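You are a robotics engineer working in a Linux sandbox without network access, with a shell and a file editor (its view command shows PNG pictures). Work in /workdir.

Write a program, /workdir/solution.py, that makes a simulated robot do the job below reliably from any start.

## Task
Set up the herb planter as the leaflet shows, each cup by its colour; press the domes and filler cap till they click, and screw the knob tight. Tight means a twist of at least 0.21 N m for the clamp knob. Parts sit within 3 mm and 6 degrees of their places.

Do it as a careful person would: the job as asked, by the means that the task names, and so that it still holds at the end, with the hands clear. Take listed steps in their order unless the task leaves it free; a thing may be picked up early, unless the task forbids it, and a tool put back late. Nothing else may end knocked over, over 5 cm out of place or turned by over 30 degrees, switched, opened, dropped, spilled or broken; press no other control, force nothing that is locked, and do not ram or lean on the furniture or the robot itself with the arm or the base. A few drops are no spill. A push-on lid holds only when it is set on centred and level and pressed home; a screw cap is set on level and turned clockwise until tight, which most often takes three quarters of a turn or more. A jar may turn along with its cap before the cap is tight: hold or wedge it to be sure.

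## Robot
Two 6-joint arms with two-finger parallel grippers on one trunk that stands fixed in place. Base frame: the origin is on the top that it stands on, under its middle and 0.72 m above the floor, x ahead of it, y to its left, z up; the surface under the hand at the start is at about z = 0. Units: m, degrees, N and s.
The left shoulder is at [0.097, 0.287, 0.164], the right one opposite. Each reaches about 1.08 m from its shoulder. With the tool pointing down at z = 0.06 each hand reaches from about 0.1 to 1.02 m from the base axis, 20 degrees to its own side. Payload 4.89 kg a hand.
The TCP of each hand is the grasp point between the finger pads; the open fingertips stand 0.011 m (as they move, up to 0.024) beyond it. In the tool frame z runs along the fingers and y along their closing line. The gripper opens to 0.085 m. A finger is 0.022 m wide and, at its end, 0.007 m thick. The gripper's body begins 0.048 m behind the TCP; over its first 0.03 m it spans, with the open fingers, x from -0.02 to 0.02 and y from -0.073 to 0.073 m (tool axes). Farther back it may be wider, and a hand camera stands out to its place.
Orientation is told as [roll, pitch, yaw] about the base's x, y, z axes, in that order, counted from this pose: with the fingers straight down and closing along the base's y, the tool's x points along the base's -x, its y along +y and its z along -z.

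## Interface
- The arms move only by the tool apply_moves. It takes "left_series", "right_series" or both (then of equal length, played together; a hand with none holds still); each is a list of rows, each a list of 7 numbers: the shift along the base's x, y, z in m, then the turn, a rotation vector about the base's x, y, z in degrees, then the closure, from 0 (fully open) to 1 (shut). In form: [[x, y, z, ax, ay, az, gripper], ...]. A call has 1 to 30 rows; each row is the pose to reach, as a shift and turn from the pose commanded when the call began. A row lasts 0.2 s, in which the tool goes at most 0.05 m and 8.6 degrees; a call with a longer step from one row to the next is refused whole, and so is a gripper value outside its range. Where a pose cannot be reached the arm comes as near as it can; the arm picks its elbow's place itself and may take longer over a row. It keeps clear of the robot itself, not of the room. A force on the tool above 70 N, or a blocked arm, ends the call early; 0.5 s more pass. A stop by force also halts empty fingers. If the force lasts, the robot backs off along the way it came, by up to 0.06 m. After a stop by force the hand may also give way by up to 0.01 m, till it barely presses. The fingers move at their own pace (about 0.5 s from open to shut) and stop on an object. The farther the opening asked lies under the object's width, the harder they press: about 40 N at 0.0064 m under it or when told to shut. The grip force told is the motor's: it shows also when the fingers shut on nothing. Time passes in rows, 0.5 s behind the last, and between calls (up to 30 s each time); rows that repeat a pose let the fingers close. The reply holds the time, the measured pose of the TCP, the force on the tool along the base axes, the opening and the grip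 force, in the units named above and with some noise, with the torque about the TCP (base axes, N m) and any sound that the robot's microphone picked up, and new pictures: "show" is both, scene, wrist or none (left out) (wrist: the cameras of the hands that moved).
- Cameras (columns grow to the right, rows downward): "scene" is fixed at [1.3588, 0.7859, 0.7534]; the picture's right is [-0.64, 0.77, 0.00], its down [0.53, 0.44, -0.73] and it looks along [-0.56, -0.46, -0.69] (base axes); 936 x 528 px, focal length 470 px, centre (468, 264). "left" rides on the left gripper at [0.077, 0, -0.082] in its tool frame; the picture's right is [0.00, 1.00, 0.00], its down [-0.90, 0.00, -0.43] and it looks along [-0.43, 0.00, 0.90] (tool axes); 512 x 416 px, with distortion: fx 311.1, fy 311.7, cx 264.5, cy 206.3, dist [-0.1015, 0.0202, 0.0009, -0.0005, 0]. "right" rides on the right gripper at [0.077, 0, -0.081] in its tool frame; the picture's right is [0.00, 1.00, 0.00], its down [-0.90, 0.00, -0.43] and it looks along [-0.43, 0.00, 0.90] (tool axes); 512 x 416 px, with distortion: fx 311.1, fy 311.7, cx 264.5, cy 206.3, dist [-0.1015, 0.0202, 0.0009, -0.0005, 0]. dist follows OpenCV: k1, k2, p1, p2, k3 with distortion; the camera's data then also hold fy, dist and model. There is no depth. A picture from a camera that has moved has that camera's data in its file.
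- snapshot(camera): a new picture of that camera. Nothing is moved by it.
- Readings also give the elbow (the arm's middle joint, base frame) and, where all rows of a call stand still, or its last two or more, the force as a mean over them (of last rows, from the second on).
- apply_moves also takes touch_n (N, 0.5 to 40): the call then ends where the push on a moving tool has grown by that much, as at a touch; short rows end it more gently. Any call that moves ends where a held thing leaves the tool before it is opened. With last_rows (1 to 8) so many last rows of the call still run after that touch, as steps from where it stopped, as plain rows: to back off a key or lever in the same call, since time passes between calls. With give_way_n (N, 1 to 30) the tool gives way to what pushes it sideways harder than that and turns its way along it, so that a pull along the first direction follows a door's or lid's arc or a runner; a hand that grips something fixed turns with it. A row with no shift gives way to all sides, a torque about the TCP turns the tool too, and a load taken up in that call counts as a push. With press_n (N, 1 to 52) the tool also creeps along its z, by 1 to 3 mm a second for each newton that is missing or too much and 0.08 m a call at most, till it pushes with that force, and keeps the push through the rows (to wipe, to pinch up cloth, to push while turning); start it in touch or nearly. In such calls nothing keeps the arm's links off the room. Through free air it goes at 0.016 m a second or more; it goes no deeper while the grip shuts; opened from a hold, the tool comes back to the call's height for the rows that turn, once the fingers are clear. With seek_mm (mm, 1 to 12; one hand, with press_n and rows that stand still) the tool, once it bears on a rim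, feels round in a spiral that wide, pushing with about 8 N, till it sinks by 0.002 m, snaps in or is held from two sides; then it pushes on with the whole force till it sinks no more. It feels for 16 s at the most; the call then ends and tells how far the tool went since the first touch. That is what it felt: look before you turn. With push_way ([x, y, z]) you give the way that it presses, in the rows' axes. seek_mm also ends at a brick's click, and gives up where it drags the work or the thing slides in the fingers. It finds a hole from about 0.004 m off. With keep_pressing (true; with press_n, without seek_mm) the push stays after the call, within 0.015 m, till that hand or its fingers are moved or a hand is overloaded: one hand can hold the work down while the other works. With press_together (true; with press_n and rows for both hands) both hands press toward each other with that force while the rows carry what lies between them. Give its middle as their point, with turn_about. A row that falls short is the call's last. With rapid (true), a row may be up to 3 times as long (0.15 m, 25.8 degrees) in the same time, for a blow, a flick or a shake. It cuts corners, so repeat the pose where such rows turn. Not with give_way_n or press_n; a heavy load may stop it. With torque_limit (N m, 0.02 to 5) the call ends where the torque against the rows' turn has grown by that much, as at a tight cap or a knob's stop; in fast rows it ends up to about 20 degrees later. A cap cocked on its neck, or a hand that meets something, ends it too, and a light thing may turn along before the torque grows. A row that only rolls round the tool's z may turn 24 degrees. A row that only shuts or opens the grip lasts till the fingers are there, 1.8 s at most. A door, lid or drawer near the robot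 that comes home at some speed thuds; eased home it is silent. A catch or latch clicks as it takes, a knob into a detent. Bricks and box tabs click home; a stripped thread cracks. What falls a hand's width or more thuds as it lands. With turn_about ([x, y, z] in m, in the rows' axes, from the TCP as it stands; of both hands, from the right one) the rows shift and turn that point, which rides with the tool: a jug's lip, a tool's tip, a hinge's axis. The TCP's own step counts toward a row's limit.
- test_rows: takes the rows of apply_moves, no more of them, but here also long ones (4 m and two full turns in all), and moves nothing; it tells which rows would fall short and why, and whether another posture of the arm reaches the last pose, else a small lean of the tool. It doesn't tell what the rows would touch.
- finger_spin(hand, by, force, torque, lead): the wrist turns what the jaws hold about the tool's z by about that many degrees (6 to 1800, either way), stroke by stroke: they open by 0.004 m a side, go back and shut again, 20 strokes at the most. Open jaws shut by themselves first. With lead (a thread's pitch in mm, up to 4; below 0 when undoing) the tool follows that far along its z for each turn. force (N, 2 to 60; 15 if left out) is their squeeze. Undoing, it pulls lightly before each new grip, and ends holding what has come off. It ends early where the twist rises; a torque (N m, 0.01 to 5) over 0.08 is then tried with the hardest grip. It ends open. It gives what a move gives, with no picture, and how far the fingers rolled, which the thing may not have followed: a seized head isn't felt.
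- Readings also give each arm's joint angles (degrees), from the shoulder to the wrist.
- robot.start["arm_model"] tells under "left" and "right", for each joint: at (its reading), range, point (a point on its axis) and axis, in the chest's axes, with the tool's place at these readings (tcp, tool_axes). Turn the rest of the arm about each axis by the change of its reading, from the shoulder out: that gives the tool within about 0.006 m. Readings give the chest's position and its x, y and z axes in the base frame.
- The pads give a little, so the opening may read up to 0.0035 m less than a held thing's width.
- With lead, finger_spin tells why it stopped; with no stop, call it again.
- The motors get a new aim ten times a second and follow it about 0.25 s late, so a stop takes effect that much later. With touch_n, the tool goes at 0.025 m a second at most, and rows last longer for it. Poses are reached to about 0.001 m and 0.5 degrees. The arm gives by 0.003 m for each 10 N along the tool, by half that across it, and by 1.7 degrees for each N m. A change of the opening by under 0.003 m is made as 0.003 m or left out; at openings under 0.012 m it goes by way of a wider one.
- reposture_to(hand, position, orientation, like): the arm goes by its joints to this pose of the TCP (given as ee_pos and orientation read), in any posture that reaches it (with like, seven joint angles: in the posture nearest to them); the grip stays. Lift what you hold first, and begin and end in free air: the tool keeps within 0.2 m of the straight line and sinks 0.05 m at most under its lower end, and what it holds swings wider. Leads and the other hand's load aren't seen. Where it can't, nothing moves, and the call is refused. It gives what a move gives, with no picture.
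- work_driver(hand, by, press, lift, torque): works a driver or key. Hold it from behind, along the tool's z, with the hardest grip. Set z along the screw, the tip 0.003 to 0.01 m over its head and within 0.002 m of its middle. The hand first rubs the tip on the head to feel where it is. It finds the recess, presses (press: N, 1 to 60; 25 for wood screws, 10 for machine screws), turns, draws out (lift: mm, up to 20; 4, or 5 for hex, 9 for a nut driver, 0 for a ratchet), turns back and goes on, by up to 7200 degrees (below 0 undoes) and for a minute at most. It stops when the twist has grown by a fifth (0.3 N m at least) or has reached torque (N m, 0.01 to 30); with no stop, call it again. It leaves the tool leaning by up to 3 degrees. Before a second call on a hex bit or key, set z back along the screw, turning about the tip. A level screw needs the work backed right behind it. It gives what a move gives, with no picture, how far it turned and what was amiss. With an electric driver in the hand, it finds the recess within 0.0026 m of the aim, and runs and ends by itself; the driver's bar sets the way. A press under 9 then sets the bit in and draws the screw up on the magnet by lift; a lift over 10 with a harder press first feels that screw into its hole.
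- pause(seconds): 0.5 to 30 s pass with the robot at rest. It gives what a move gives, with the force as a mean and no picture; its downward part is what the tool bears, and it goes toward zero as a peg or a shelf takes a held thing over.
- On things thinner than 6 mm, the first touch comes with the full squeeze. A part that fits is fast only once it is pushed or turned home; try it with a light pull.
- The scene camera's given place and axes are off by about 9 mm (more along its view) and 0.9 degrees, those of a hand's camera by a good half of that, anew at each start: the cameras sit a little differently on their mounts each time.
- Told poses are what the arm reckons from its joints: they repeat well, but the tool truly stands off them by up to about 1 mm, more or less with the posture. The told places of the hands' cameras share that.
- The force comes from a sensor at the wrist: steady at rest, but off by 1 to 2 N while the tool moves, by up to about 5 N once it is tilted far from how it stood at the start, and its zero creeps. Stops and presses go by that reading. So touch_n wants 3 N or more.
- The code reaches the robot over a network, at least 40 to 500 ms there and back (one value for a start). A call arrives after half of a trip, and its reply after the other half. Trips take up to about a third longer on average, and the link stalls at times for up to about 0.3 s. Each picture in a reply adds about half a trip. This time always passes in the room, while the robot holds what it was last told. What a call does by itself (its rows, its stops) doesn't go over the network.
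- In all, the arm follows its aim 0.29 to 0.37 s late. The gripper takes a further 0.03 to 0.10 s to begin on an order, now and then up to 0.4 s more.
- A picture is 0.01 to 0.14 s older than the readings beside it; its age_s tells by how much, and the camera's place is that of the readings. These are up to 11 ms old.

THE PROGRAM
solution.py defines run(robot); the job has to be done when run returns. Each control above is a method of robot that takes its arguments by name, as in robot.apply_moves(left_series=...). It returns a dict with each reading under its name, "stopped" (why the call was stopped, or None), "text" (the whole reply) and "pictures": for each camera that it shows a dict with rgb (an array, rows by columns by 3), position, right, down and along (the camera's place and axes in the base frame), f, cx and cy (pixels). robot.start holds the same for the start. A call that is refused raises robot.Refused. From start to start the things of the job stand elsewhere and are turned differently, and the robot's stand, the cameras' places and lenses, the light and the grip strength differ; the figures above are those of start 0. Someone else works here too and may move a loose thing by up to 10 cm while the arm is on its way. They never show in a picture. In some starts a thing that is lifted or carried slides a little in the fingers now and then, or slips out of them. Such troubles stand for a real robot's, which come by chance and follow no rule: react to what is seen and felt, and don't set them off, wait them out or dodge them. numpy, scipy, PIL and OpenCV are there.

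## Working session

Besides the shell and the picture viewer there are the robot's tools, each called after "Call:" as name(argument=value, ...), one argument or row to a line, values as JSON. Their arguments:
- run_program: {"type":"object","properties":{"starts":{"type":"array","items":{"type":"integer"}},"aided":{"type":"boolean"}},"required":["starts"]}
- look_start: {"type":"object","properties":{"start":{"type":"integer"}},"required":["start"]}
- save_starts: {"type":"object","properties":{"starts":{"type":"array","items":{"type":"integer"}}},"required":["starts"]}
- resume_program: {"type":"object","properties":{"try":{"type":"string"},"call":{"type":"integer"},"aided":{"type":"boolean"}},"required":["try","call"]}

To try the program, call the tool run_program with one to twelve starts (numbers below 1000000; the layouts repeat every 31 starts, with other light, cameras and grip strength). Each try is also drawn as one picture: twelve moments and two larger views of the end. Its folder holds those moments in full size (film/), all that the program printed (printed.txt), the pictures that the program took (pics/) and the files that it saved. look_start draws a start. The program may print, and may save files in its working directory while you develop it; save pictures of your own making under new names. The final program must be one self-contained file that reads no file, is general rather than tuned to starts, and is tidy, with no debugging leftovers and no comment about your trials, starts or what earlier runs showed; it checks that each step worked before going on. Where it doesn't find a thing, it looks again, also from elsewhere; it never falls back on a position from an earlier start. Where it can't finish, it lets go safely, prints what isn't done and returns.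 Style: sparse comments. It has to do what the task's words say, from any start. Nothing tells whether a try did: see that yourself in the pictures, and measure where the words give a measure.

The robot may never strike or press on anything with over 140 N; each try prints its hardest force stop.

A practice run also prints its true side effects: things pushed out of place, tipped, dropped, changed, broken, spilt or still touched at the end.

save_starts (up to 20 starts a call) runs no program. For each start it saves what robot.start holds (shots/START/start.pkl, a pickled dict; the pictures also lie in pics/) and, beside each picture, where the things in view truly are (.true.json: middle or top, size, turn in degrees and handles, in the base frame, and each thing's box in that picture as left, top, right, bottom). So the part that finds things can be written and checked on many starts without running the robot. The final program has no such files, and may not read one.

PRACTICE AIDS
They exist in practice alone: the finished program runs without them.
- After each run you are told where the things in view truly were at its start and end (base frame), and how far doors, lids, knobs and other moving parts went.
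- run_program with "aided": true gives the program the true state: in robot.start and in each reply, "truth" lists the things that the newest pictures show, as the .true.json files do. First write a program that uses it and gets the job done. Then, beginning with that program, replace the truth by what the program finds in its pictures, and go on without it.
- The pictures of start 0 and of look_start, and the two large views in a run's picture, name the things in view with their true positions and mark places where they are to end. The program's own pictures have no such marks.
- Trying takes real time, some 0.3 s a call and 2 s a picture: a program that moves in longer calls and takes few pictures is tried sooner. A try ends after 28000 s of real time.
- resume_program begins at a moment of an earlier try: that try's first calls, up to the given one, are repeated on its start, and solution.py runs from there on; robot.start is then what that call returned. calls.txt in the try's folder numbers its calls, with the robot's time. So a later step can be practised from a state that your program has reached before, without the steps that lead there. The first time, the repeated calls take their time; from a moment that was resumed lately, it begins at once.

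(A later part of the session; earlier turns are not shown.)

```bash
cd /workdir && cat src/d_fit.py src/e_arm.py src/f_see.py
```

```text
# ---------------------------------------------------------------- fitting shapes to pictures

def match_edges(view, shape, pose, reach, tint=None, blockers=()):
    """Looks across each seen edge of the shape for the picture's edge, up to `reach` pixels off."""
    eye = view.pose.p
    index, outline = shape.visible(pose.local(eye))
    points = pose(shape.points[index])
    uv = view.project(points)
    keep = view.shows(points)
    for other, place in blockers:
        keep &= ~other.crossings(place.local(points), place.local(eye))[0]
    index, outline, points, uv = index[keep], outline[keep], points[keep], uv[keep]
    if not len(index):
        return None
    along = view.project(points + shape.tangents[index] @ pose.R.T * MM) - uv
    normal = along[:, ::-1] * [1, -1] / (np.linalg.norm(along, axis=1, keepdims=True) + 1e-9)
    outward = view.project(points + (shape.first + shape.second)[index] @ pose.R.T * MM) - uv
    normal *= np.where(np.sum(normal * outward, 1) < 0, -1, 1)[:, None]
    steps = np.arange(-reach - 2.5, reach + 2.6, 0.5)
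    line = uv[:, None] + steps[None, :, None] * normal[:, None]
    side = normal[:, None, ::-1] * [0.8, -0.8]
    colour = sum(sample(view.smooth, line + k * side) for k in (-1, 0, 1)) / 3
    level = ndimage.uniform_filter1d(colour.mean(2), 15, axis=1)[:, 4:-4]
    strength = np.linalg.norm(colour[:, 6:-2] - colour[:, 2:-6], axis=2) / (level + 40)
    left, mid, right = strength[:, :-2], strength[:, 1:-1], strength[:, 2:]
    worth = mid / (mid + 0.25) * ((mid >= left) & (mid > right) & (mid > 0.05))
    worth *= sample(view.clear, line[:, 5:-5])
    if tint is not None:
        drop = np.maximum(view.excess(tint, line[:, :-10], line[:, 10:]), 0)
        worth *= np.where(outline[:, None], 0.3 + 1.2 * drop, 0.7)
    offsets = steps[5:-5]
    best = np.argmax(worth * np.exp(-(offsets / reach) ** 2), 1)
    pick = np.arange(len(best)), best
    fine = 0.25 * (left - right)[pick] / np.minimum((left - 2 * mid + right)[pick], -1e-6)
    target = uv + normal * (offsets[best] + np.clip(fine, -0.25, 0.25))[:, None]
    return index, target, normal, worth[pick]


def edge_misses(view, shape, pose, match):
    index, target, normal, _ = match
    return np.sum((view.project(pose(shape.points[index])) - target) * normal, 1)


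def solve(misses, weights, slack, pull, scale):
    """Robust Gauss-Newton step; `slack` is each unknown's prior spread about `pull`."""
    base = misses(np.zeros(len(slack)))
    jacobian = np.stack([(misses(d) - base) / 1e-5 for d in np.eye(len(slack)) * 1e-5], 1)
    prior, x = np.diag(1 / slack ** 2), np.zeros(len(slack))
    for _ in range(5):
        w = weights / (1 + ((base + jacobian @ x) / scale) ** 2) ** 2 / scale ** 2 * 0.1
        x = np.linalg.solve(jacobian.T @ (jacobian * w[:, None]) + prior, prior @ pull - jacobian.T @ (w * base))
    return x


def fit(views, shape, start, slack, reaches=(9, 6, 4, 3, 2, 2), tint=None, blockers=(), axes=np.eye(3), pivot=None):
    """Refines a pose; slack gives the play in mm and degrees along and about `axes`.

    Returns the pose and the share of the shape's edges that the pictures confirm."""
    pivot = start(shape.middle) if pivot is None else pivot
    frame = Pose(pivot, axes)
    slack = np.r_[np.array(slack[:3]) * MM, np.radians(slack[3:])] + 1e-7
    inner, x, matches = frame.inv @ start, np.zeros(6), []

    def placed(step):
        return frame.nudged(step) @ inner

    for reach in reaches:
        matches = [(v, match_edges(v, shape, placed(x), reach, tint, blockers)) for v in views]
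        matches = [(v, m) for v, m in matches if m]
        if not matches:
            return start, 0.0

        def misses(d):
            pose = placed(x + d)
            return np.concatenate([edge_misses(v, shape, pose, m) for v, m in matches])

        x = x + solve(misses, np.concatenate([m[3] for _, m in matches]), slack, -x, 0.45 * reach)
    found = np.concatenate([m[3] for _, m in matches])
    good = np.exp(-misses(np.zeros(6)) ** 2 / 1.5) * np.minimum(1, found / 0.2)
    return placed(x), good.sum() / (len(good) + 10)


# ---------------------------------------------------------------- arm and gripper

FULL_OPENING = 0.0853
CAMERA = Pose([0.0772, -0.0008, -0.0818], np.array([[0, 1, 0], [-0.9027, 0, -0.4302], [-0.4302, 0, 0.9027]]).T)


def fingertip(width):
    """How far the fingertips stand beyond the TCP."""
    return np.interp(width, [0.02, 0.034, 0.047, 0.06, 0.072, 0.085], [24, 23.1, 21.5, 19, 15.8, 11.2]) * MM


def fingers(width):
    """What the hand's own camera sees of the gripper."""
    half, tip, solids = width / 2 / MM, fingertip(width) / MM - 1.5, [box(-16, 16, -38, 38, -70, -52)]
    for x, inner, outer, back, front in ((11, 0, 7, 38, 0), (9, 0, 13, 45, 8), (14, 0, 22, 50, 33),
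                                         (16, 0, 32, 75, 46)):
        for low, high in ((half + inner, half + outer), (-half - outer, -half - inner)):
            solids.append(box(-x, x, low, high, tip - back, tip - front))
    return Shape(solids, step=100)


def beads(a, b, radius, count):
    return [(*p, radius) for p in np.linspace(a, b, count)]


def gripper_balls(width):
    half, tip, balls = width / 2 / MM, fingertip(width) / MM, []
    for s in (-1, 1):
        for x in (-7.5, 0, 7.5):
            balls += beads((x, s * (half + 3.5), tip - 3.8), (x, s * (half + 3.5), tip - 31), 3.8, 5)
        balls += beads((0, s * (half + 5), tip - 15), (0, s * (half + 5), tip - 35), 7.5, 3)
        for x in (-9, 9):
            balls += beads((x, s * (half + 8), tip - 46), (x, s * (half + 23), tip - 50), 11, 2)
            balls += beads((x, s * (half / 2 + 38), tip - 70), (x, s * 45, -88), 14, 2)
    balls += beads((0, 0, -86), (0, 0, -150), 39, 3) + [(77, 0, -93, 30), (50, 0, -108, 24)]
    return np.array(balls) * MM


class Kinematics:
    """Closed-form model of one arm; the right arm is the left one mirrored."""

    def __init__(self, start, side):
        model = start["arm_model"][side]
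        points = np.array(model["point"] + [model["tcp"]])[[0, 1, 3, 4, 5, 6, 7]]
        self.sign = 1 if side == "left" else -1
        self.base = points[0] + start["chest position"] if "chest position" in start else points[0] + 0.164 * Z
        self.limits = np.array(model["range"])[[0, 1, 3, 4, 5, 6]] + [[2, -2]]
        self.limits[2, 0] = 12
        self.shoulder, self.upper, self.fore, self.wrist, self.side, self.palm = 0.138, 0.425, 0.392, 0.1, 0.134, 0.242

    def plane(self, swing):
        zero = np.zeros_like(swing)
        return (np.stack([np.cos(swing), np.sin(swing), zero], -1),
                np.stack([-np.sin(swing), np.cos(swing), zero], -1) * self.sign)

    def forward(self, joints):
        """Tool places and axes, and balls that cover the links, for rows of joint angles."""
        q = np.radians(np.atleast_2d(joints))
        ahead, left = self.plane(-self.sign * q[:, 0])

        def leaning(angle):
            return np.sin(angle)[:, None] * ahead + np.cos(angle)[:, None] * Z

        pitch = q[:, 1] + q[:, 2] - q[:, 3] + np.pi / 2
        elbow = self.base + self.upper * leaning(q[:, 1])
        wrist = elbow + self.fore * leaning(q[:, 1] + q[:, 2])
        link, second = leaning(pitch), wrist - self.side * left
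        z = np.sin(q[:, 4:5]) * leaning(pitch + np.pi / 2) - np.cos(q[:, 4:5]) * left
        spin = self.sign * q[:, 5:6]
        x = -np.cos(spin) * link + np.sin(spin) * np.cross(z, link)
        third = second + self.wrist * link
        parts = [(self.base - 0.158 * left, self.base - 0.11 * left, 0.057, 2),
                 (self.base - self.shoulder * left, elbow - self.shoulder * left, 0.05, 15),
                 (elbow - 0.15 * left, elbow - 0.02 * left, 0.06, 4), (elbow, wrist, 0.043, 11),
                 (wrist + 0.025 * left, second, 0.05, 5), (second - 0.03 * link, third, 0.05, 4),
                 (third - 0.03 * z, third + 0.02 * z, 0.05, 2), (third + 0.05 * z, third + 0.08 * z, 0.044, 2)]
        centres = np.concatenate([np.linspace(a, b, n, axis=1) for a, b, _, n in parts], 1)
        radii = np.concatenate([np.full(n, r) for _, _, r, n in parts])
        return third + self.palm * z, np.stack([x, np.cross(z, x), z], -1), centres, radii

    def inverse(self, p, R):
        """Joint angles for rows of tool places and axes; NaN where they are out of reach."""
        p, R = np.reshape(p, (-1, 3)), np.reshape(R, (-1, 3, 3))
        z = R[:, :, 2]
        third = p - self.palm * z - self.base
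        with np.errstate(invalid="ignore"):
            swing = np.arctan2(third[:, 1], third[:, 0]) + self.sign * np.arcsin(self.side / spread(third, 0))
            ahead, left = self.plane(swing)
            link = np.cross(z, left) * self.sign
            link /= np.linalg.norm(link, axis=1, keepdims=True)
            wrist = third - self.wrist * link
            out, up = np.sum(wrist * ahead, 1), wrist[:, 2]
            bend = np.arccos((out ** 2 + up ** 2 - self.upper ** 2 - self.fore ** 2) / (2 * self.upper * self.fore))
            lift = np.arctan2(out, up) - np.arctan2(self.fore * np.sin(bend), self.upper + self.fore * np.cos(bend))
            pitch = np.arctan2(np.sum(link * ahead, 1), link[:, 2])
            spin = np.arctan2(np.sum(R[:, :, 0] * np.cross(z, link), 1), -np.sum(R[:, :, 0] * link, 1))
            q = np.degrees(np.stack([-self.sign * swing, lift, bend, lift + bend - pitch + np.pi / 2,
                                     np.arccos(-np.sum(z * left, 1)), self.sign * spin], 1))
        q[:, 3] = (q[:, 3] + 76) % 360 - 76
        good = ((q >= self.limits[:, 0]) & (q <= self.limits[:, 1])).all(1) & (np.abs(q[:, 4] - 90) < 70)
        q[~good] = np.nan
        return q


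class Hand:
    def __init__(self, robot, side):
        self.robot, self.side, self.reading, self.closure = robot, side, robot.start, 0.0
        self.sounds = []
        self.arm = Kinematics(robot.start, side)

    def read(self, name):
        return np.array(self.reading[f"{self.side}_{name}"], float)

    @property
    def pose(self):
        return Pose(self.read("ee_pos"),
                    Rotation.from_euler("xyz", self.read("orientation"), degrees=True).as_matrix() @ DOWN)

    @property
    def joints(self):
        return self.read("joint angles")[[0, 1, 3, 4, 5, 6]]

    @property
    def width(self):
        return float(self.read("gripper_width"))

    @property
    def aperture(self):
        return (1 - self.closure) * FULL_OPENING

    @property
    def said(self):
        """The lines of the last reply that aren't readings."""
        return " ".join(line for line in self.reading["text"].splitlines()
                        if not line.startswith(("left", "right", "chest", "time_s")))

    @property
    def clicked(self):
        """Whether a click has been heard since `sounds` was cleared, and no pop after it."""
        return next((sound != "pop" for sound in self.sounds[::-1] if sound in ("snap", "click", "pop")), False)

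    def holds(self, width):
        return self.width > 0.55 * width and self.read("gripper_force") > 1

    def call(self, control, **options):
        self.reading = getattr(self.robot, control)(**options)
        self.sounds += re.findall(r"\w+", " ".join(re.findall(r"heard:(.*)", self.reading["text"])))
        return self.reading

    def follow(self, poses, **options):
        """Plays a list of closely spaced poses; returns why it was stopped, if it was."""
        origin, poses = self.pose, list(poses)
        while poses:
            rows = []
            while poses and len(rows) < 30:
                last = poses.pop(0)
                rows.append([*map(float, last.p - origin.p), *map(float, turn_of(last.R @ origin.R.T)), self.closure])
                if np.linalg.norm(rows[-1][3:6]) > 165:
                    break
            if self.call("apply_moves", **{f"{self.side}_series": rows}, show="none", **options)["stopped"]:
                return self.reading["stopped"]
            origin = last
        return None

    def aim_at(self, width):
        """Sets the opening that the fingers take with the next move."""
        self.closure = float(np.clip(1 - width / FULL_OPENING, 0, 1))

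    def open_to(self, width):
        self.aim_at(width)
        self.call("apply_moves", **{f"{self.side}_series": [[0.0] * 6 + [self.closure]]}, show="none")


def between(a, b, step=0.04):
    count = max(np.linalg.norm(b.p - a.p) / step, np.linalg.norm(turn_of(b.R @ a.R.T)) / 8, 1)
    return [a.toward(b, t) for t in np.linspace(0, 1, int(np.ceil(count)) + 1)[1:]]


# ---------------------------------------------------------------- camera calibration

def landmarks(view, sift):
    grey = cv2.cvtColor(view.rgb.astype(np.uint8), cv2.COLOR_RGB2GRAY)
    keys, codes = sift.detectAndCompute(grey, cv2.erode((view.clear * 255).astype(np.uint8), np.ones((13, 13))))
    if len(keys) < 2:
        return None
    return view.rays([k.pt for k in keys]) @ view.pose.R, codes


def calibrate(views):
    """The camera's true seat on the hand: the one under which rays to the same landmark meet."""
    sift = cv2.SIFT_create(700, 3, 0.012, 10, 1.6, True)
    seen = [(v.told, *m) for v in views for m in [landmarks(v, sift)] if m]
    pairs = [(i, j, seen[i][1][m.queryIdx], seen[j][1][m.trainIdx])
             for i in range(len(seen)) for j in range(i) if 0.03 < spread(seen[i][0].p, seen[j][0].p) < 0.5
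             for m, n in cv2.BFMatcher().knnMatch(seen[i][2], seen[j][2], k=2) if m.distance < 0.72 * n.distance]
    first, second, ray_a, ray_b = map(np.array, zip(*pairs))

    def misses(x):
        cameras = [told.nudged(x) for told, _, _ in seen]
        p, R = np.array([c.p for c in cameras]), np.array([c.R for c in cameras])
        a, b = np.einsum("nij,nj->ni", R[first], ray_a), np.einsum("nij,nj->ni", R[second], ray_b)
        across_a, across_b = np.cross(p[first] - p[second], a), np.cross(p[first] - p[second], b)
        return views[0].focal[0] * np.sum(across_a * b, 1) / np.sqrt(np.sum(across_a ** 2 + across_b ** 2, 1))

    x, slack = np.zeros(6), np.r_[[6 * MM] * 3, np.radians([0.7] * 3)]
    for scale in (6, 4, 2.5, 1.5, 1, 0.7, 0.5):
        x = x + solve(lambda d: misses(x + d), np.ones(len(first)), slack, -x, scale)
    return Pose().nudged(x)


def table_grey(views):
    pixels = np.vstack([v.smooth[v.clear > 0][::23] for v in views]) + 4
    features = np.c_[np.log(pixels[:, [0, 2]] / pixels[:, 1:2]), np.log(pixels[:, 1])]
    mode = np.array([-0.04, -0.03, 4.7])
    for width in (0.15, 0.1, 0.07, 0.05, 0.04, 0.04):
        weights = np.exp(-0.5 * np.sum(((features - mode) / [width, width, 6 * width]) ** 2, 1))
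        mode = weights @ features / weights.sum()
    return np.exp([mode[0], 0, mode[1]] + mode[2])
```

```bash
cd /workdir && cat src/g_find.py
```

```text
# ---------------------------------------------------------------- finding things

class Thing:
    def __init__(self, kind, pose, score=0.0):
        self.kind, self.shape, self.name, self.pose, self.score = kind, kind.shape, kind.name, pose, score
        self.home, self.failures, self.missed = False, 0, []

    @property
    def middle(self):
        return self.pose(self.shape.middle)


def evidence(views, tint, points):
    """The mean, over the pictures that show them, of a colour at these points."""
    total, count = np.zeros((2,) + points.shape[:-1])
    for view in views:
        uv = view.project(points)
        seen = sample(view.clear, uv)
        total += sample(view.tint(tint), uv) * seen
        count += seen
    return total / 255 / (count + 0.3)


def grid(centre, half, cell):
    steps = np.arange(-round(half / cell), round(half / cell) + 1) * cell
    return np.stack(np.meshgrid(centre[0] + steps, centre[1] + steps, indexing="ij"), -1)


def with_height(xy, z):
    return np.concatenate([xy, np.broadcast_to(z, xy.shape[:-1])[..., None]], -1)


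def contrast(views, kind, pose, blockers):
    """How much more of its colour lies just inside a thing's outline than outside."""
    gains = []
    for view in views:
        eye, shape = view.pose.p, kind.shape
        index, outline = shape.visible(pose.local(eye))
        index = index[outline]
        points = pose(shape.points[index])
        uv = view.project(points)
        along = view.project(points + shape.tangents[index] @ pose.R.T * MM) - uv
        out = along[:, ::-1] * [1, -1] / (np.linalg.norm(along, axis=1, keepdims=True) + 1e-9)
        bulge = view.project(points + (shape.first + shape.second)[index] @ pose.R.T * MM) - uv
        width = max(2.5, 0.0024 * view.focal[0] / np.linalg.norm(eye - pose(shape.middle)))
        out *= np.where(np.sum(out * bulge, 1) < 0, -width, width)[:, None]
        keep = view.shows(points) & (sample(view.clear, uv + out) > 0)
        for other, place in blockers:
            keep &= ~other.crossings(place.local(points), place.local(eye))[0]
        gains += list(view.excess(kind.edge_tint, uv - out, uv + out)[keep])
    return np.sum(gains) / (len(gains) + 5)


def deck_way_round(views, pose):
    """Of the deck's two ways round, the one whose filler hole lies where the pictures show no white."""
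    poses = [pose, pose @ Pose(R=about_z(180))]
    whites = [np.concatenate([sample(v.tint("white"), v.project(hole))[v.shows(hole)] for v in views])
              for hole in (p(circle(5, 4, *FILLER_HOLE, n=8)) for p in poses)]
    return poses[int(min(map(len, whites)) > 0 and whites[1].mean() < whites[0].mean() - 50)]


class World:
    """What is known of the things on the table."""

    def __init__(self, base):
        self.things, self.base, self.edges = [], base, None
        self.centre, self.reach = base[:2] + [0.5, -0.04], 0.72

    def map_table(self, views):
        xy = grid(self.centre, self.reach + 0.15, 0.01)
        labels, _ = ndimage.label(ndimage.binary_opening(evidence(views, "table", with_height(xy, 0)) > 0.6,
                                                         np.ones((3, 3))))
        self.edges = ConvexHull(xy[(np.bincount(labels.ravel()) > 20)[labels] & (labels > 0)]).equations

    def inset(self, xy):
        """How far points lie inside the table's edge."""
        return -(xy[..., :2] @ self.edges[:, :2].T + self.edges[:, 2]).max(-1)

    def all(self, name):
        return [thing for thing in self.things if thing.name == name]

    def one(self, name):
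        return next(iter(self.all(name)), None)

    def ground(self, xy, under=1.0, skip=()):
        """The height of the surface that a loose thing would lie on."""
        z = np.zeros(np.shape(xy)[:-1])
        for thing in self.things:
            top = thing.pose.p[2] + {"tray": 0.008, "stand": 0.008, "deck": 0.004, "tank": 0.004}.get(thing.name, 9)
            if top < under and thing not in skip:
                low, high = np.vstack(thing.shape.solids[0]).min(0), np.vstack(thing.shape.solids[0]).max(0)
                local = thing.pose.local(with_height(np.asarray(xy), top))
                z = np.where(((local > low) & (local < high))[..., :2].all(-1), np.maximum(z, top), z)
        return z

    def resting(self, kind, pose, skip):
        """The poses that a thing may settle in about a given one, also across the edge of a board."""
        middle = pose(kind.shape.middle)
        R = kind.nearest_rest(pose)[1]
        if kind.level:
            return [kind.lying(R, *middle[:2], kind.floor)]
        flat = kind.lying(R, *middle[:2], 0)
        points, middle, under = flat(kind.shape.points), flat(kind.shape.centre), middle[2] + 0.01
        points = points[points[:, 2] < 0.012]
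        rises = self.ground(points[:, :2], under, skip) - points[:, 2]
        if np.ptp(rises + points[:, 2]) < MM:
            return [flat.shifted(rises.max() * Z)]
        poses = []
        for offset in (0 * X, X, Y, -X, -Y):
            plane = linprog([*(0.002 + kind.shape.size / 25) * offset[:2], 1], -with_height(points[:, :2] - middle[:2], 1), -rises,
                            bounds=[(-0.45, 0.45)] * 2 + [(-1, 1)]).x
            leaning = Pose(middle, align(Z, [-plane[0], -plane[1], 1])) @ Pose(-middle) @ flat
            corners = leaning(kind.shape.points)
            if all(apart(kind, leaning, other)[1] > 3 for other in poses):
                poses.append(leaning.shifted((self.ground(corners[:, :2], under, skip) - corners[:, 2]).max() * Z))
        return poses

    def unlikeliness(self, kind, pose, skip):
        """A penalty for a pose that floats, is sunk into the ground or leans on nothing."""
        points = pose(kind.shape.points[::3])
        heights = points[:, 2] - self.ground(points[:, :2], pose(kind.shape.middle)[2] + 0.01, skip)
        gaps = np.min([t.kind.body.distance(t.pose.local(points)) for t in self.things if t not in skip]
                      + [points[:, 2] + 1], 0)
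        loose = min(heights.min(), max(gaps.min(), 0)) if heights.min() > 0 else -np.percentile(heights, 3)
        leaning = all(angle_between(pose.axis, rest.axis) > 7 for rest in self.resting(kind, pose, skip))
        return 0.03 * np.clip(loose / MM - 1.5, 0, 8) + 0.15 * (leaning and gaps[heights > 0.005].min(initial=1) > 0.003)

    def blockers(self, point, radius, views, skip=()):
        """Things that may hide some of a ball from these pictures."""
        found = []
        for thing in self.things:
            if thing in skip or thing.name == "stand" and thing.shape.distance(thing.pose.local(point)) < 0:
                continue
            lines = np.vstack([np.linspace(point, view.pose.p, 40) for view in views])
            if thing.kind.body.distance(thing.pose.local(lines)).min() < radius:
                found.append((thing.kind.body, thing.pose))
        return found

    def best_views(self, views, kind, pose, skip=(), most=5):
        """The nearest pictures that show a thing well."""
        points = pose(kind.shape.probes(2 * MM, 30)[0])
        ranked = []
        for view in views:
            seen = view.shows(points)
            if seen.mean() > 0.25:
                for shape, place in self.blockers(pose(kind.shape.middle), kind.shape.radius, [view], skip):
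                    seen &= ~shape.crossings(place.local(points), place.local(view.pose.p))[0]
                if seen.mean() > 0.25:
                    ranked.append((seen.mean() / np.linalg.norm(view.pose.p - points.mean(0)), len(ranked), view))
        return [view for *_, view in sorted(ranked, reverse=True)[:most]]

    def refine(self, kind, pose, views, skip=(), play=5.0, reaches=(6, 4, 3, 2, 2)):
        """Fits a thing as it rests flat and, if that explains the pictures clearly worse, leaning on something."""
        views = self.best_views(views, kind, pose, skip)
        if not views:
            return Thing(kind, pose)
        middle = pose(kind.shape.middle)
        blockers = self.blockers(middle, kind.shape.radius, views, skip)

        def fitted(start, slack, handicap):
            result, score = fit(views, kind.shape, start, slack, reaches, kind.edge_tint, blockers)
            if kind.edge_tint:
                score = np.sqrt(score * max(contrast(views, kind, result, blockers), 0.02))
            if kind is KINDS["deck"]:
                result = deck_way_round(views, result)
            return Thing(kind, result, score - handicap - kind.doubt * (kind.nearest_rest(result)[0] > 0))

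        rests = self.resting(kind, pose, skip)
        spin = 0 if kind.period == 0 and abs(kind.nearest_rest(pose)[1][2, 2]) > 0.99 else 2 * play
        sway = [2 * (angle_between(rest.axis, kind.nearest_rest(rest)[1][:, 2]) > 1) for rest in rests]
        best = max((fitted(rest, [play, play, 0.4, s, s, spin], 0) for rest, s in zip(rests, sway)), key=lambda t: t.score)
        if kind.level:
            best.pose.p[2] = rests[0].p[2]
        if kind.level or best.score > 0.85:
            return best
        leaning = all(np.linalg.norm(r.p - pose.p) > 0.002 or angle_between(r.axis, pose.axis) > 3 for r in rests)
        free = fitted(pose if leaning else best.pose, [play, play, play, 9, 9, spin], 0.05)
        free.score -= self.unlikeliness(kind, free.pose, skip)
        return max(best, free, key=lambda thing: thing.score)

    def spots(self, kind, views, centre, reach, most, skip):
        """Places where the pictures agree on a patch of the thing's colour and size."""
        shape = kind.shape
        cell = np.clip(shape.size / 16, 4 * MM, 16 * MM)
        xy = grid(centre, reach, cell)
        low = kind.lying(kind.rests[0], 0, 0, 0)(shape.middle)[2]
        points = with_height(xy, kind.floor + low if kind.level else self.ground(xy, skip=skip) + min(low, 0.02))
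        patch = evidence(views, kind.tint, points)
        blur = max(np.ptp(shape.corners, axis=0)[:2].min() / 4 / cell, 0.8)
        patch = ndimage.gaussian_filter(patch, blur) - 0.8 * ndimage.gaussian_filter(patch, 3 * blur)
        peaks = (patch == ndimage.maximum_filter(patch, int(2.5 * blur) * 2 + 1)) & (patch > 0.03)
        peaks &= (self.inset(xy) > -0.03) & (spread(xy, self.base[:2]) > 0.2) & (spread(xy, 0) > 0.1) & (xy[..., 0] > 0)
        for leaflet in set(self.all("leaflet")) - set(skip):
            peaks &= LEAFLET.distance(leaflet.pose.local(with_height(xy, 0.001))) > 0
        return points[peaks][np.argsort(-patch[peaks])][:most]

    def guesses(self, kind, views, spot, rests, skip):
        """The resting poses near a spot that best match where the pictures show the thing's colour."""
        shape = kind.shape
        cell = np.clip(shape.size / 22, 2.5 * MM, 12 * MM)
        half = 8 * cell + shape.radius + 3 * cell
        ground = kind.floor if kind.level else float(self.ground(spot[:2], skip=skip))
        levels = ground + np.arange(0, np.ptp(shape.corners[:, 2]) + (0 if kind.level else 0.03), cell) + cell / 2
        xy = grid(spot, half, cell)
        near = [v for v in views if v.shows(spot + shape.corners[::7] - shape.middle).any()]
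        volume = evidence(near, kind.tint, np.stack([with_height(xy, z) for z in levels], 2))
        corner = np.r_[xy[0, 0], levels[0]]
        shifts = with_height(grid((0, 0), 8, 1), 0).reshape(-1, 3).astype(int)
        found = []
        for k, rest in enumerate(rests):
            period = kind.period if abs(rest[2, 2]) > 0.99 else 360
            for yaw in np.arange(0, max(period, 1), 7.5 if shape.size > 0.1 else 15):
                pose = kind.lying(about_z(yaw) @ rest, *spot[:2], ground)
                means = []
                for probes in shape.probes(cell):
                    index = np.round((pose(probes) - corner) / cell).astype(int)
                    index[:, 2] = np.clip(index[:, 2], 0, len(levels) - 1)
                    means.append(volume[tuple(np.moveaxis(index + shifts[:, None], -1, 0))].mean(1))
                score = means[0] - 0.8 * means[1]
                found.append((score.max(), k, pose.shifted(shifts[score.argmax()] * cell)))
        distinct = []
        for score, k, pose in sorted(found, key=lambda f: -f[0]):
            rivals = [other for _, rest, other in distinct if rest == k]
            if len(rivals) < (2 if len(rests) > 1 else 3) and all(apart(kind, pose, o)[1] > 40 for o in rivals):
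                distinct.append((score, k, pose))
        return [(score, pose) for score, _, pose in distinct if not self.taken(kind, pose, skip)]

    def taken(self, kind, pose, skip=()):
        """Whether a known thing already fills this place."""
        points = pose(kind.shape.probes(3 * MM, 40)[0])
        return any(np.mean(thing.kind.body.distance(thing.pose.local(points)) < 0.001) > 0.45 for thing in self.things
                   if thing not in skip and (kind.level or thing.kind.tint != "wood"))

    def examine(self, kind, views, spot, guesses, skip):
        """The best fit among first guesses; where that is poor, among leaning and shifted ones too."""
        large = kind.shape.size > 0.1

        def best(poses, *others):
            reaches = (14, 9, 6, 4, 3, 2) if large else (6, 4, 3, 2)
            fits = [self.refine(kind, pose, views, skip, 10 if large else 5, reaches) for pose in poses]
            return max(fits + list(others), key=lambda t: t.score)

        thing = best([pose for score, pose in guesses if score > 0.55 * guesses[0][0]])
        if thing.score < 0.6 and guesses[0][0] > 0.15:
            if large:
                poses = [thing.pose @ Pose(kind.shape.size / 8 * d) for d in (0 * X, X, -X, Y, -Y)]
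                poses.append(thing.pose @ Pose(2 * kind.shape.solids[0][0].mean(0) * [1, 1, 0], about_z(180)))
            else:
                leans = [turn([0, tilt, 0]) for tilt in (18, 45, 135)]
                poses = [thing.pose] + [pose for _, pose in self.guesses(kind, views, spot, leans, skip)[:3]]
            thing = best(poses, thing)
        return thing

    def search(self, kind, views, centre, reach, count=1, skip=()):
        """The best matches for a kind of thing among those not yet known."""
        options = [(spot, self.guesses(kind, views, spot, kind.rests, skip))
                   for spot in self.spots(kind, views, centre, reach, count + 5, skip)]
        options = sorted([o for o in options if o[1]], key=lambda o: -o[1][0][0])
        found = []
        for spot, guesses in options:
            sure = sum(thing.score > 0.55 for thing in found) >= count
            if guesses[0][0] < (0.7 * options[count - 1][1][0][0] if sure else 0.08):
                break
            if any(t.score > 0.55 and spread(t.middle, guesses[0][1](kind.shape.middle)) < 0.015 for t in found):
                continue
            thing = self.examine(kind, views, spot, guesses, skip)
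            twins = [t for t in found if spread(t.middle, thing.middle) < 0.015 + kind.shape.size / 10]
            if not self.taken(kind, thing.pose, skip) and all(t.score < thing.score for t in twins):
                found = [t for t in found if t not in twins] + [thing]
        return sorted([t for t in found if t.score > 0.25], key=lambda thing: -thing.score)[:count]

    def well_seen(self, thing, views):
        return max(view.shows(thing.pose(thing.shape.outline)).mean() for view in views) > 0.6

    def planter(self):
        return [thing for thing in self.things if thing.home or thing.name == "tank"]

    def anchor(self):
        """The part by which the planter is followed."""
        return next((thing for thing in self.things if thing.kind is SEATED_DECK), self.one("tank"))

    def put(self, thing, pose):
        """Gives a thing a new pose; the tank and the parts in it move as one."""
        motion = pose @ thing.pose.inv
        motion.R = turn(turn_of(motion.R))
        for other in self.planter() if thing in self.planter() else [thing]:
            other.pose = motion @ other.pose

    def track(self, thing, views):
        """Finds a thing again, where it was or, in the newest picture, nearby."""
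        found = self.refine(thing.kind, thing.pose, views, [thing], reaches=(9, 6, 4, 3, 2, 2))
        if found.score < 0.5:
            skip = self.planter() if thing in self.planter() else [thing]
            others = self.search(thing.kind, views if thing.kind.level else views[-1:], thing.middle, 0.15, 1, skip)
            note("track", thing.name, f"{found.score:.2f}", [((t.middle - thing.middle) / MM, round(t.pose.tilt), round(float(t.score), 2)) for t in others])  # dev
            found = next((t for t in others if t.score > max(found.score + 0.1, 0.38)), found)
        twins = [t for t in self.all(thing.name) if t is not thing and spread(t.middle, found.middle) < 0.015]
        if found.score < 0.25 or twins:
            return False
        if thing.kind is SEATED_DECK and abs(wrap(found.pose.yaw - thing.pose.yaw)) > 90:
            found.pose = found.pose @ Pose(R=about_z(180))
        self.put(thing, found.pose)
        thing.score = found.score
        return True

    def refit(self, thing, views, slack, reaches=(6, 4, 3, 2, 2), pivot=None):
        """Fits a part of the planter about its known pose; returns the pose and how well the pictures confirm it."""
        blockers = self.blockers(thing.middle, thing.shape.radius, views, [thing])
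        return fit(views, thing.shape, thing.pose, slack, reaches, thing.kind.edge_tint, blockers, pivot=pivot)

    def fix_host(self, host, views):
        """Refits the planter, and then the part of it that takes the next one; tells whether it is there."""
        for part in dict.fromkeys([self.anchor(), self.one("tank")]):
            pose, score = self.refit(part, views, [1.5, 1.5, 0.6, 0, 0, 1], (9, 6, 4, 3, 2, 2))
            note("anchor", part.name, (pose.p - part.pose.p) / MM, f"{wrap(pose.yaw - part.pose.yaw):.2f} {score:.2f}")  # dev
            if score > 0.35:
                self.put(part, Pose([*pose.p[:2], part.pose.p[2]], pose.R))
                break
        if host.name in ("tank", "deck"):
            return score > 0.35
        slack = [0.4, 0.4, 0.2, 1, 1, 2] if host.name == "post" else [0.7, 0.7, 0.1, 0, 0, 0]
        pose, own = self.refit(host, views, slack, (7, 5, 3, 2, 2), host.pose([0, 0, 0.03]))
        note("host", host.name, (pose([0, 0, host.shape.size]) - host.pose([0, 0, host.shape.size])) / MM, f"{wrap(pose.yaw - host.pose.yaw):.2f} {own:.2f}")  # dev
        if own > 0.35:
            host.pose = pose
        return score > 0.35 or own > 0.5

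    def post_in_holder(self, views):
        """The post, if the pictures show its edges over the stand's holder; that also tells the stand's way round."""
        options = []
        for stand in self.all("stand"):
            for quarter in range(4):
                start = stand.pose @ Pose(R=about_z(90 * quarter))
                board = self.examine(stand.kind, views, start.p, [(1, start)], [stand]).pose
                start = board @ at(*POST_HOLDER)
                pose, edges = fit(self.best_views(views, KINDS["post"], start, [stand]), POST, start,
                                  [2, 2, 0.4, 1.5, 1.5, 3], (6, 4, 3, 2), blockers=[(STAND, board)], pivot=start.p)
                options.append((edges, quarter, pose, board))
                if edges > 0.5:
                    break
            edges, _, pose, board = max(options)
            if edges > 0.3:
                stand.pose = board
                return [Thing(KINDS["post"], pose, edges)]
        return []

    def complete(self, views, names):
        """Looks through the pictures for the things of these kinds that aren't known yet."""
        for kind in (KINDS[name] for name in names):
            missing = kind.count - len(self.all(kind.name))
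            if missing:
                self.things += (kind.name == "post" and self.post_in_holder(views)
                                or self.search(kind, views, self.centre, self.reach, missing))
            if kind.name == "leaflet":
                for view in views:
                    self.hide_leaflet(view)

    def hide_leaflet(self, view):
        for leaflet in self.all("leaflet"):
            face = leaflet.pose(np.mgrid[-0.211:0.2111:12j, 0:1:9j].reshape(2, -1).T @ [X, [0, 0.14, 0.2675]])
            face = face[view.pose.local(face)[:, 2] > 0.04]
            if len(face) > 2:
                mask = np.zeros_like(view.clear)
                view.cover(cv2.fillConvexPoly(mask, cv2.convexHull(np.int32(view.project(face))), 1), 0)

    def height_error(self, views):
        """How much too high the pictures put the large things that stand on the table."""
        errors = [fit(self.best_views(views, t.kind, t.pose, [t]), t.shape, t.pose, [4, 4, 6, 0, 0, 2],
                      (6, 4, 3, 2, 2), t.kind.tint)[0].p[2] for t in self.all("tank") + self.all("tray")]
        return np.mean(errors or [0])


def apart(kind, a, b):
    """Distance and angle between two poses of a thing, as far as its symmetry lets one tell."""
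    middle = kind.shape.middle
    if kind.period == 0:
        return np.linalg.norm(a(middle) - b(middle)), angle_between(a.axis, b.axis)
    angles = [np.linalg.norm(turn_of(a.R.T @ b.R @ about_z(spin))) for spin in range(0, 360, kind.period)]
    return np.linalg.norm(a(middle) - b(middle)), min(angles)
```

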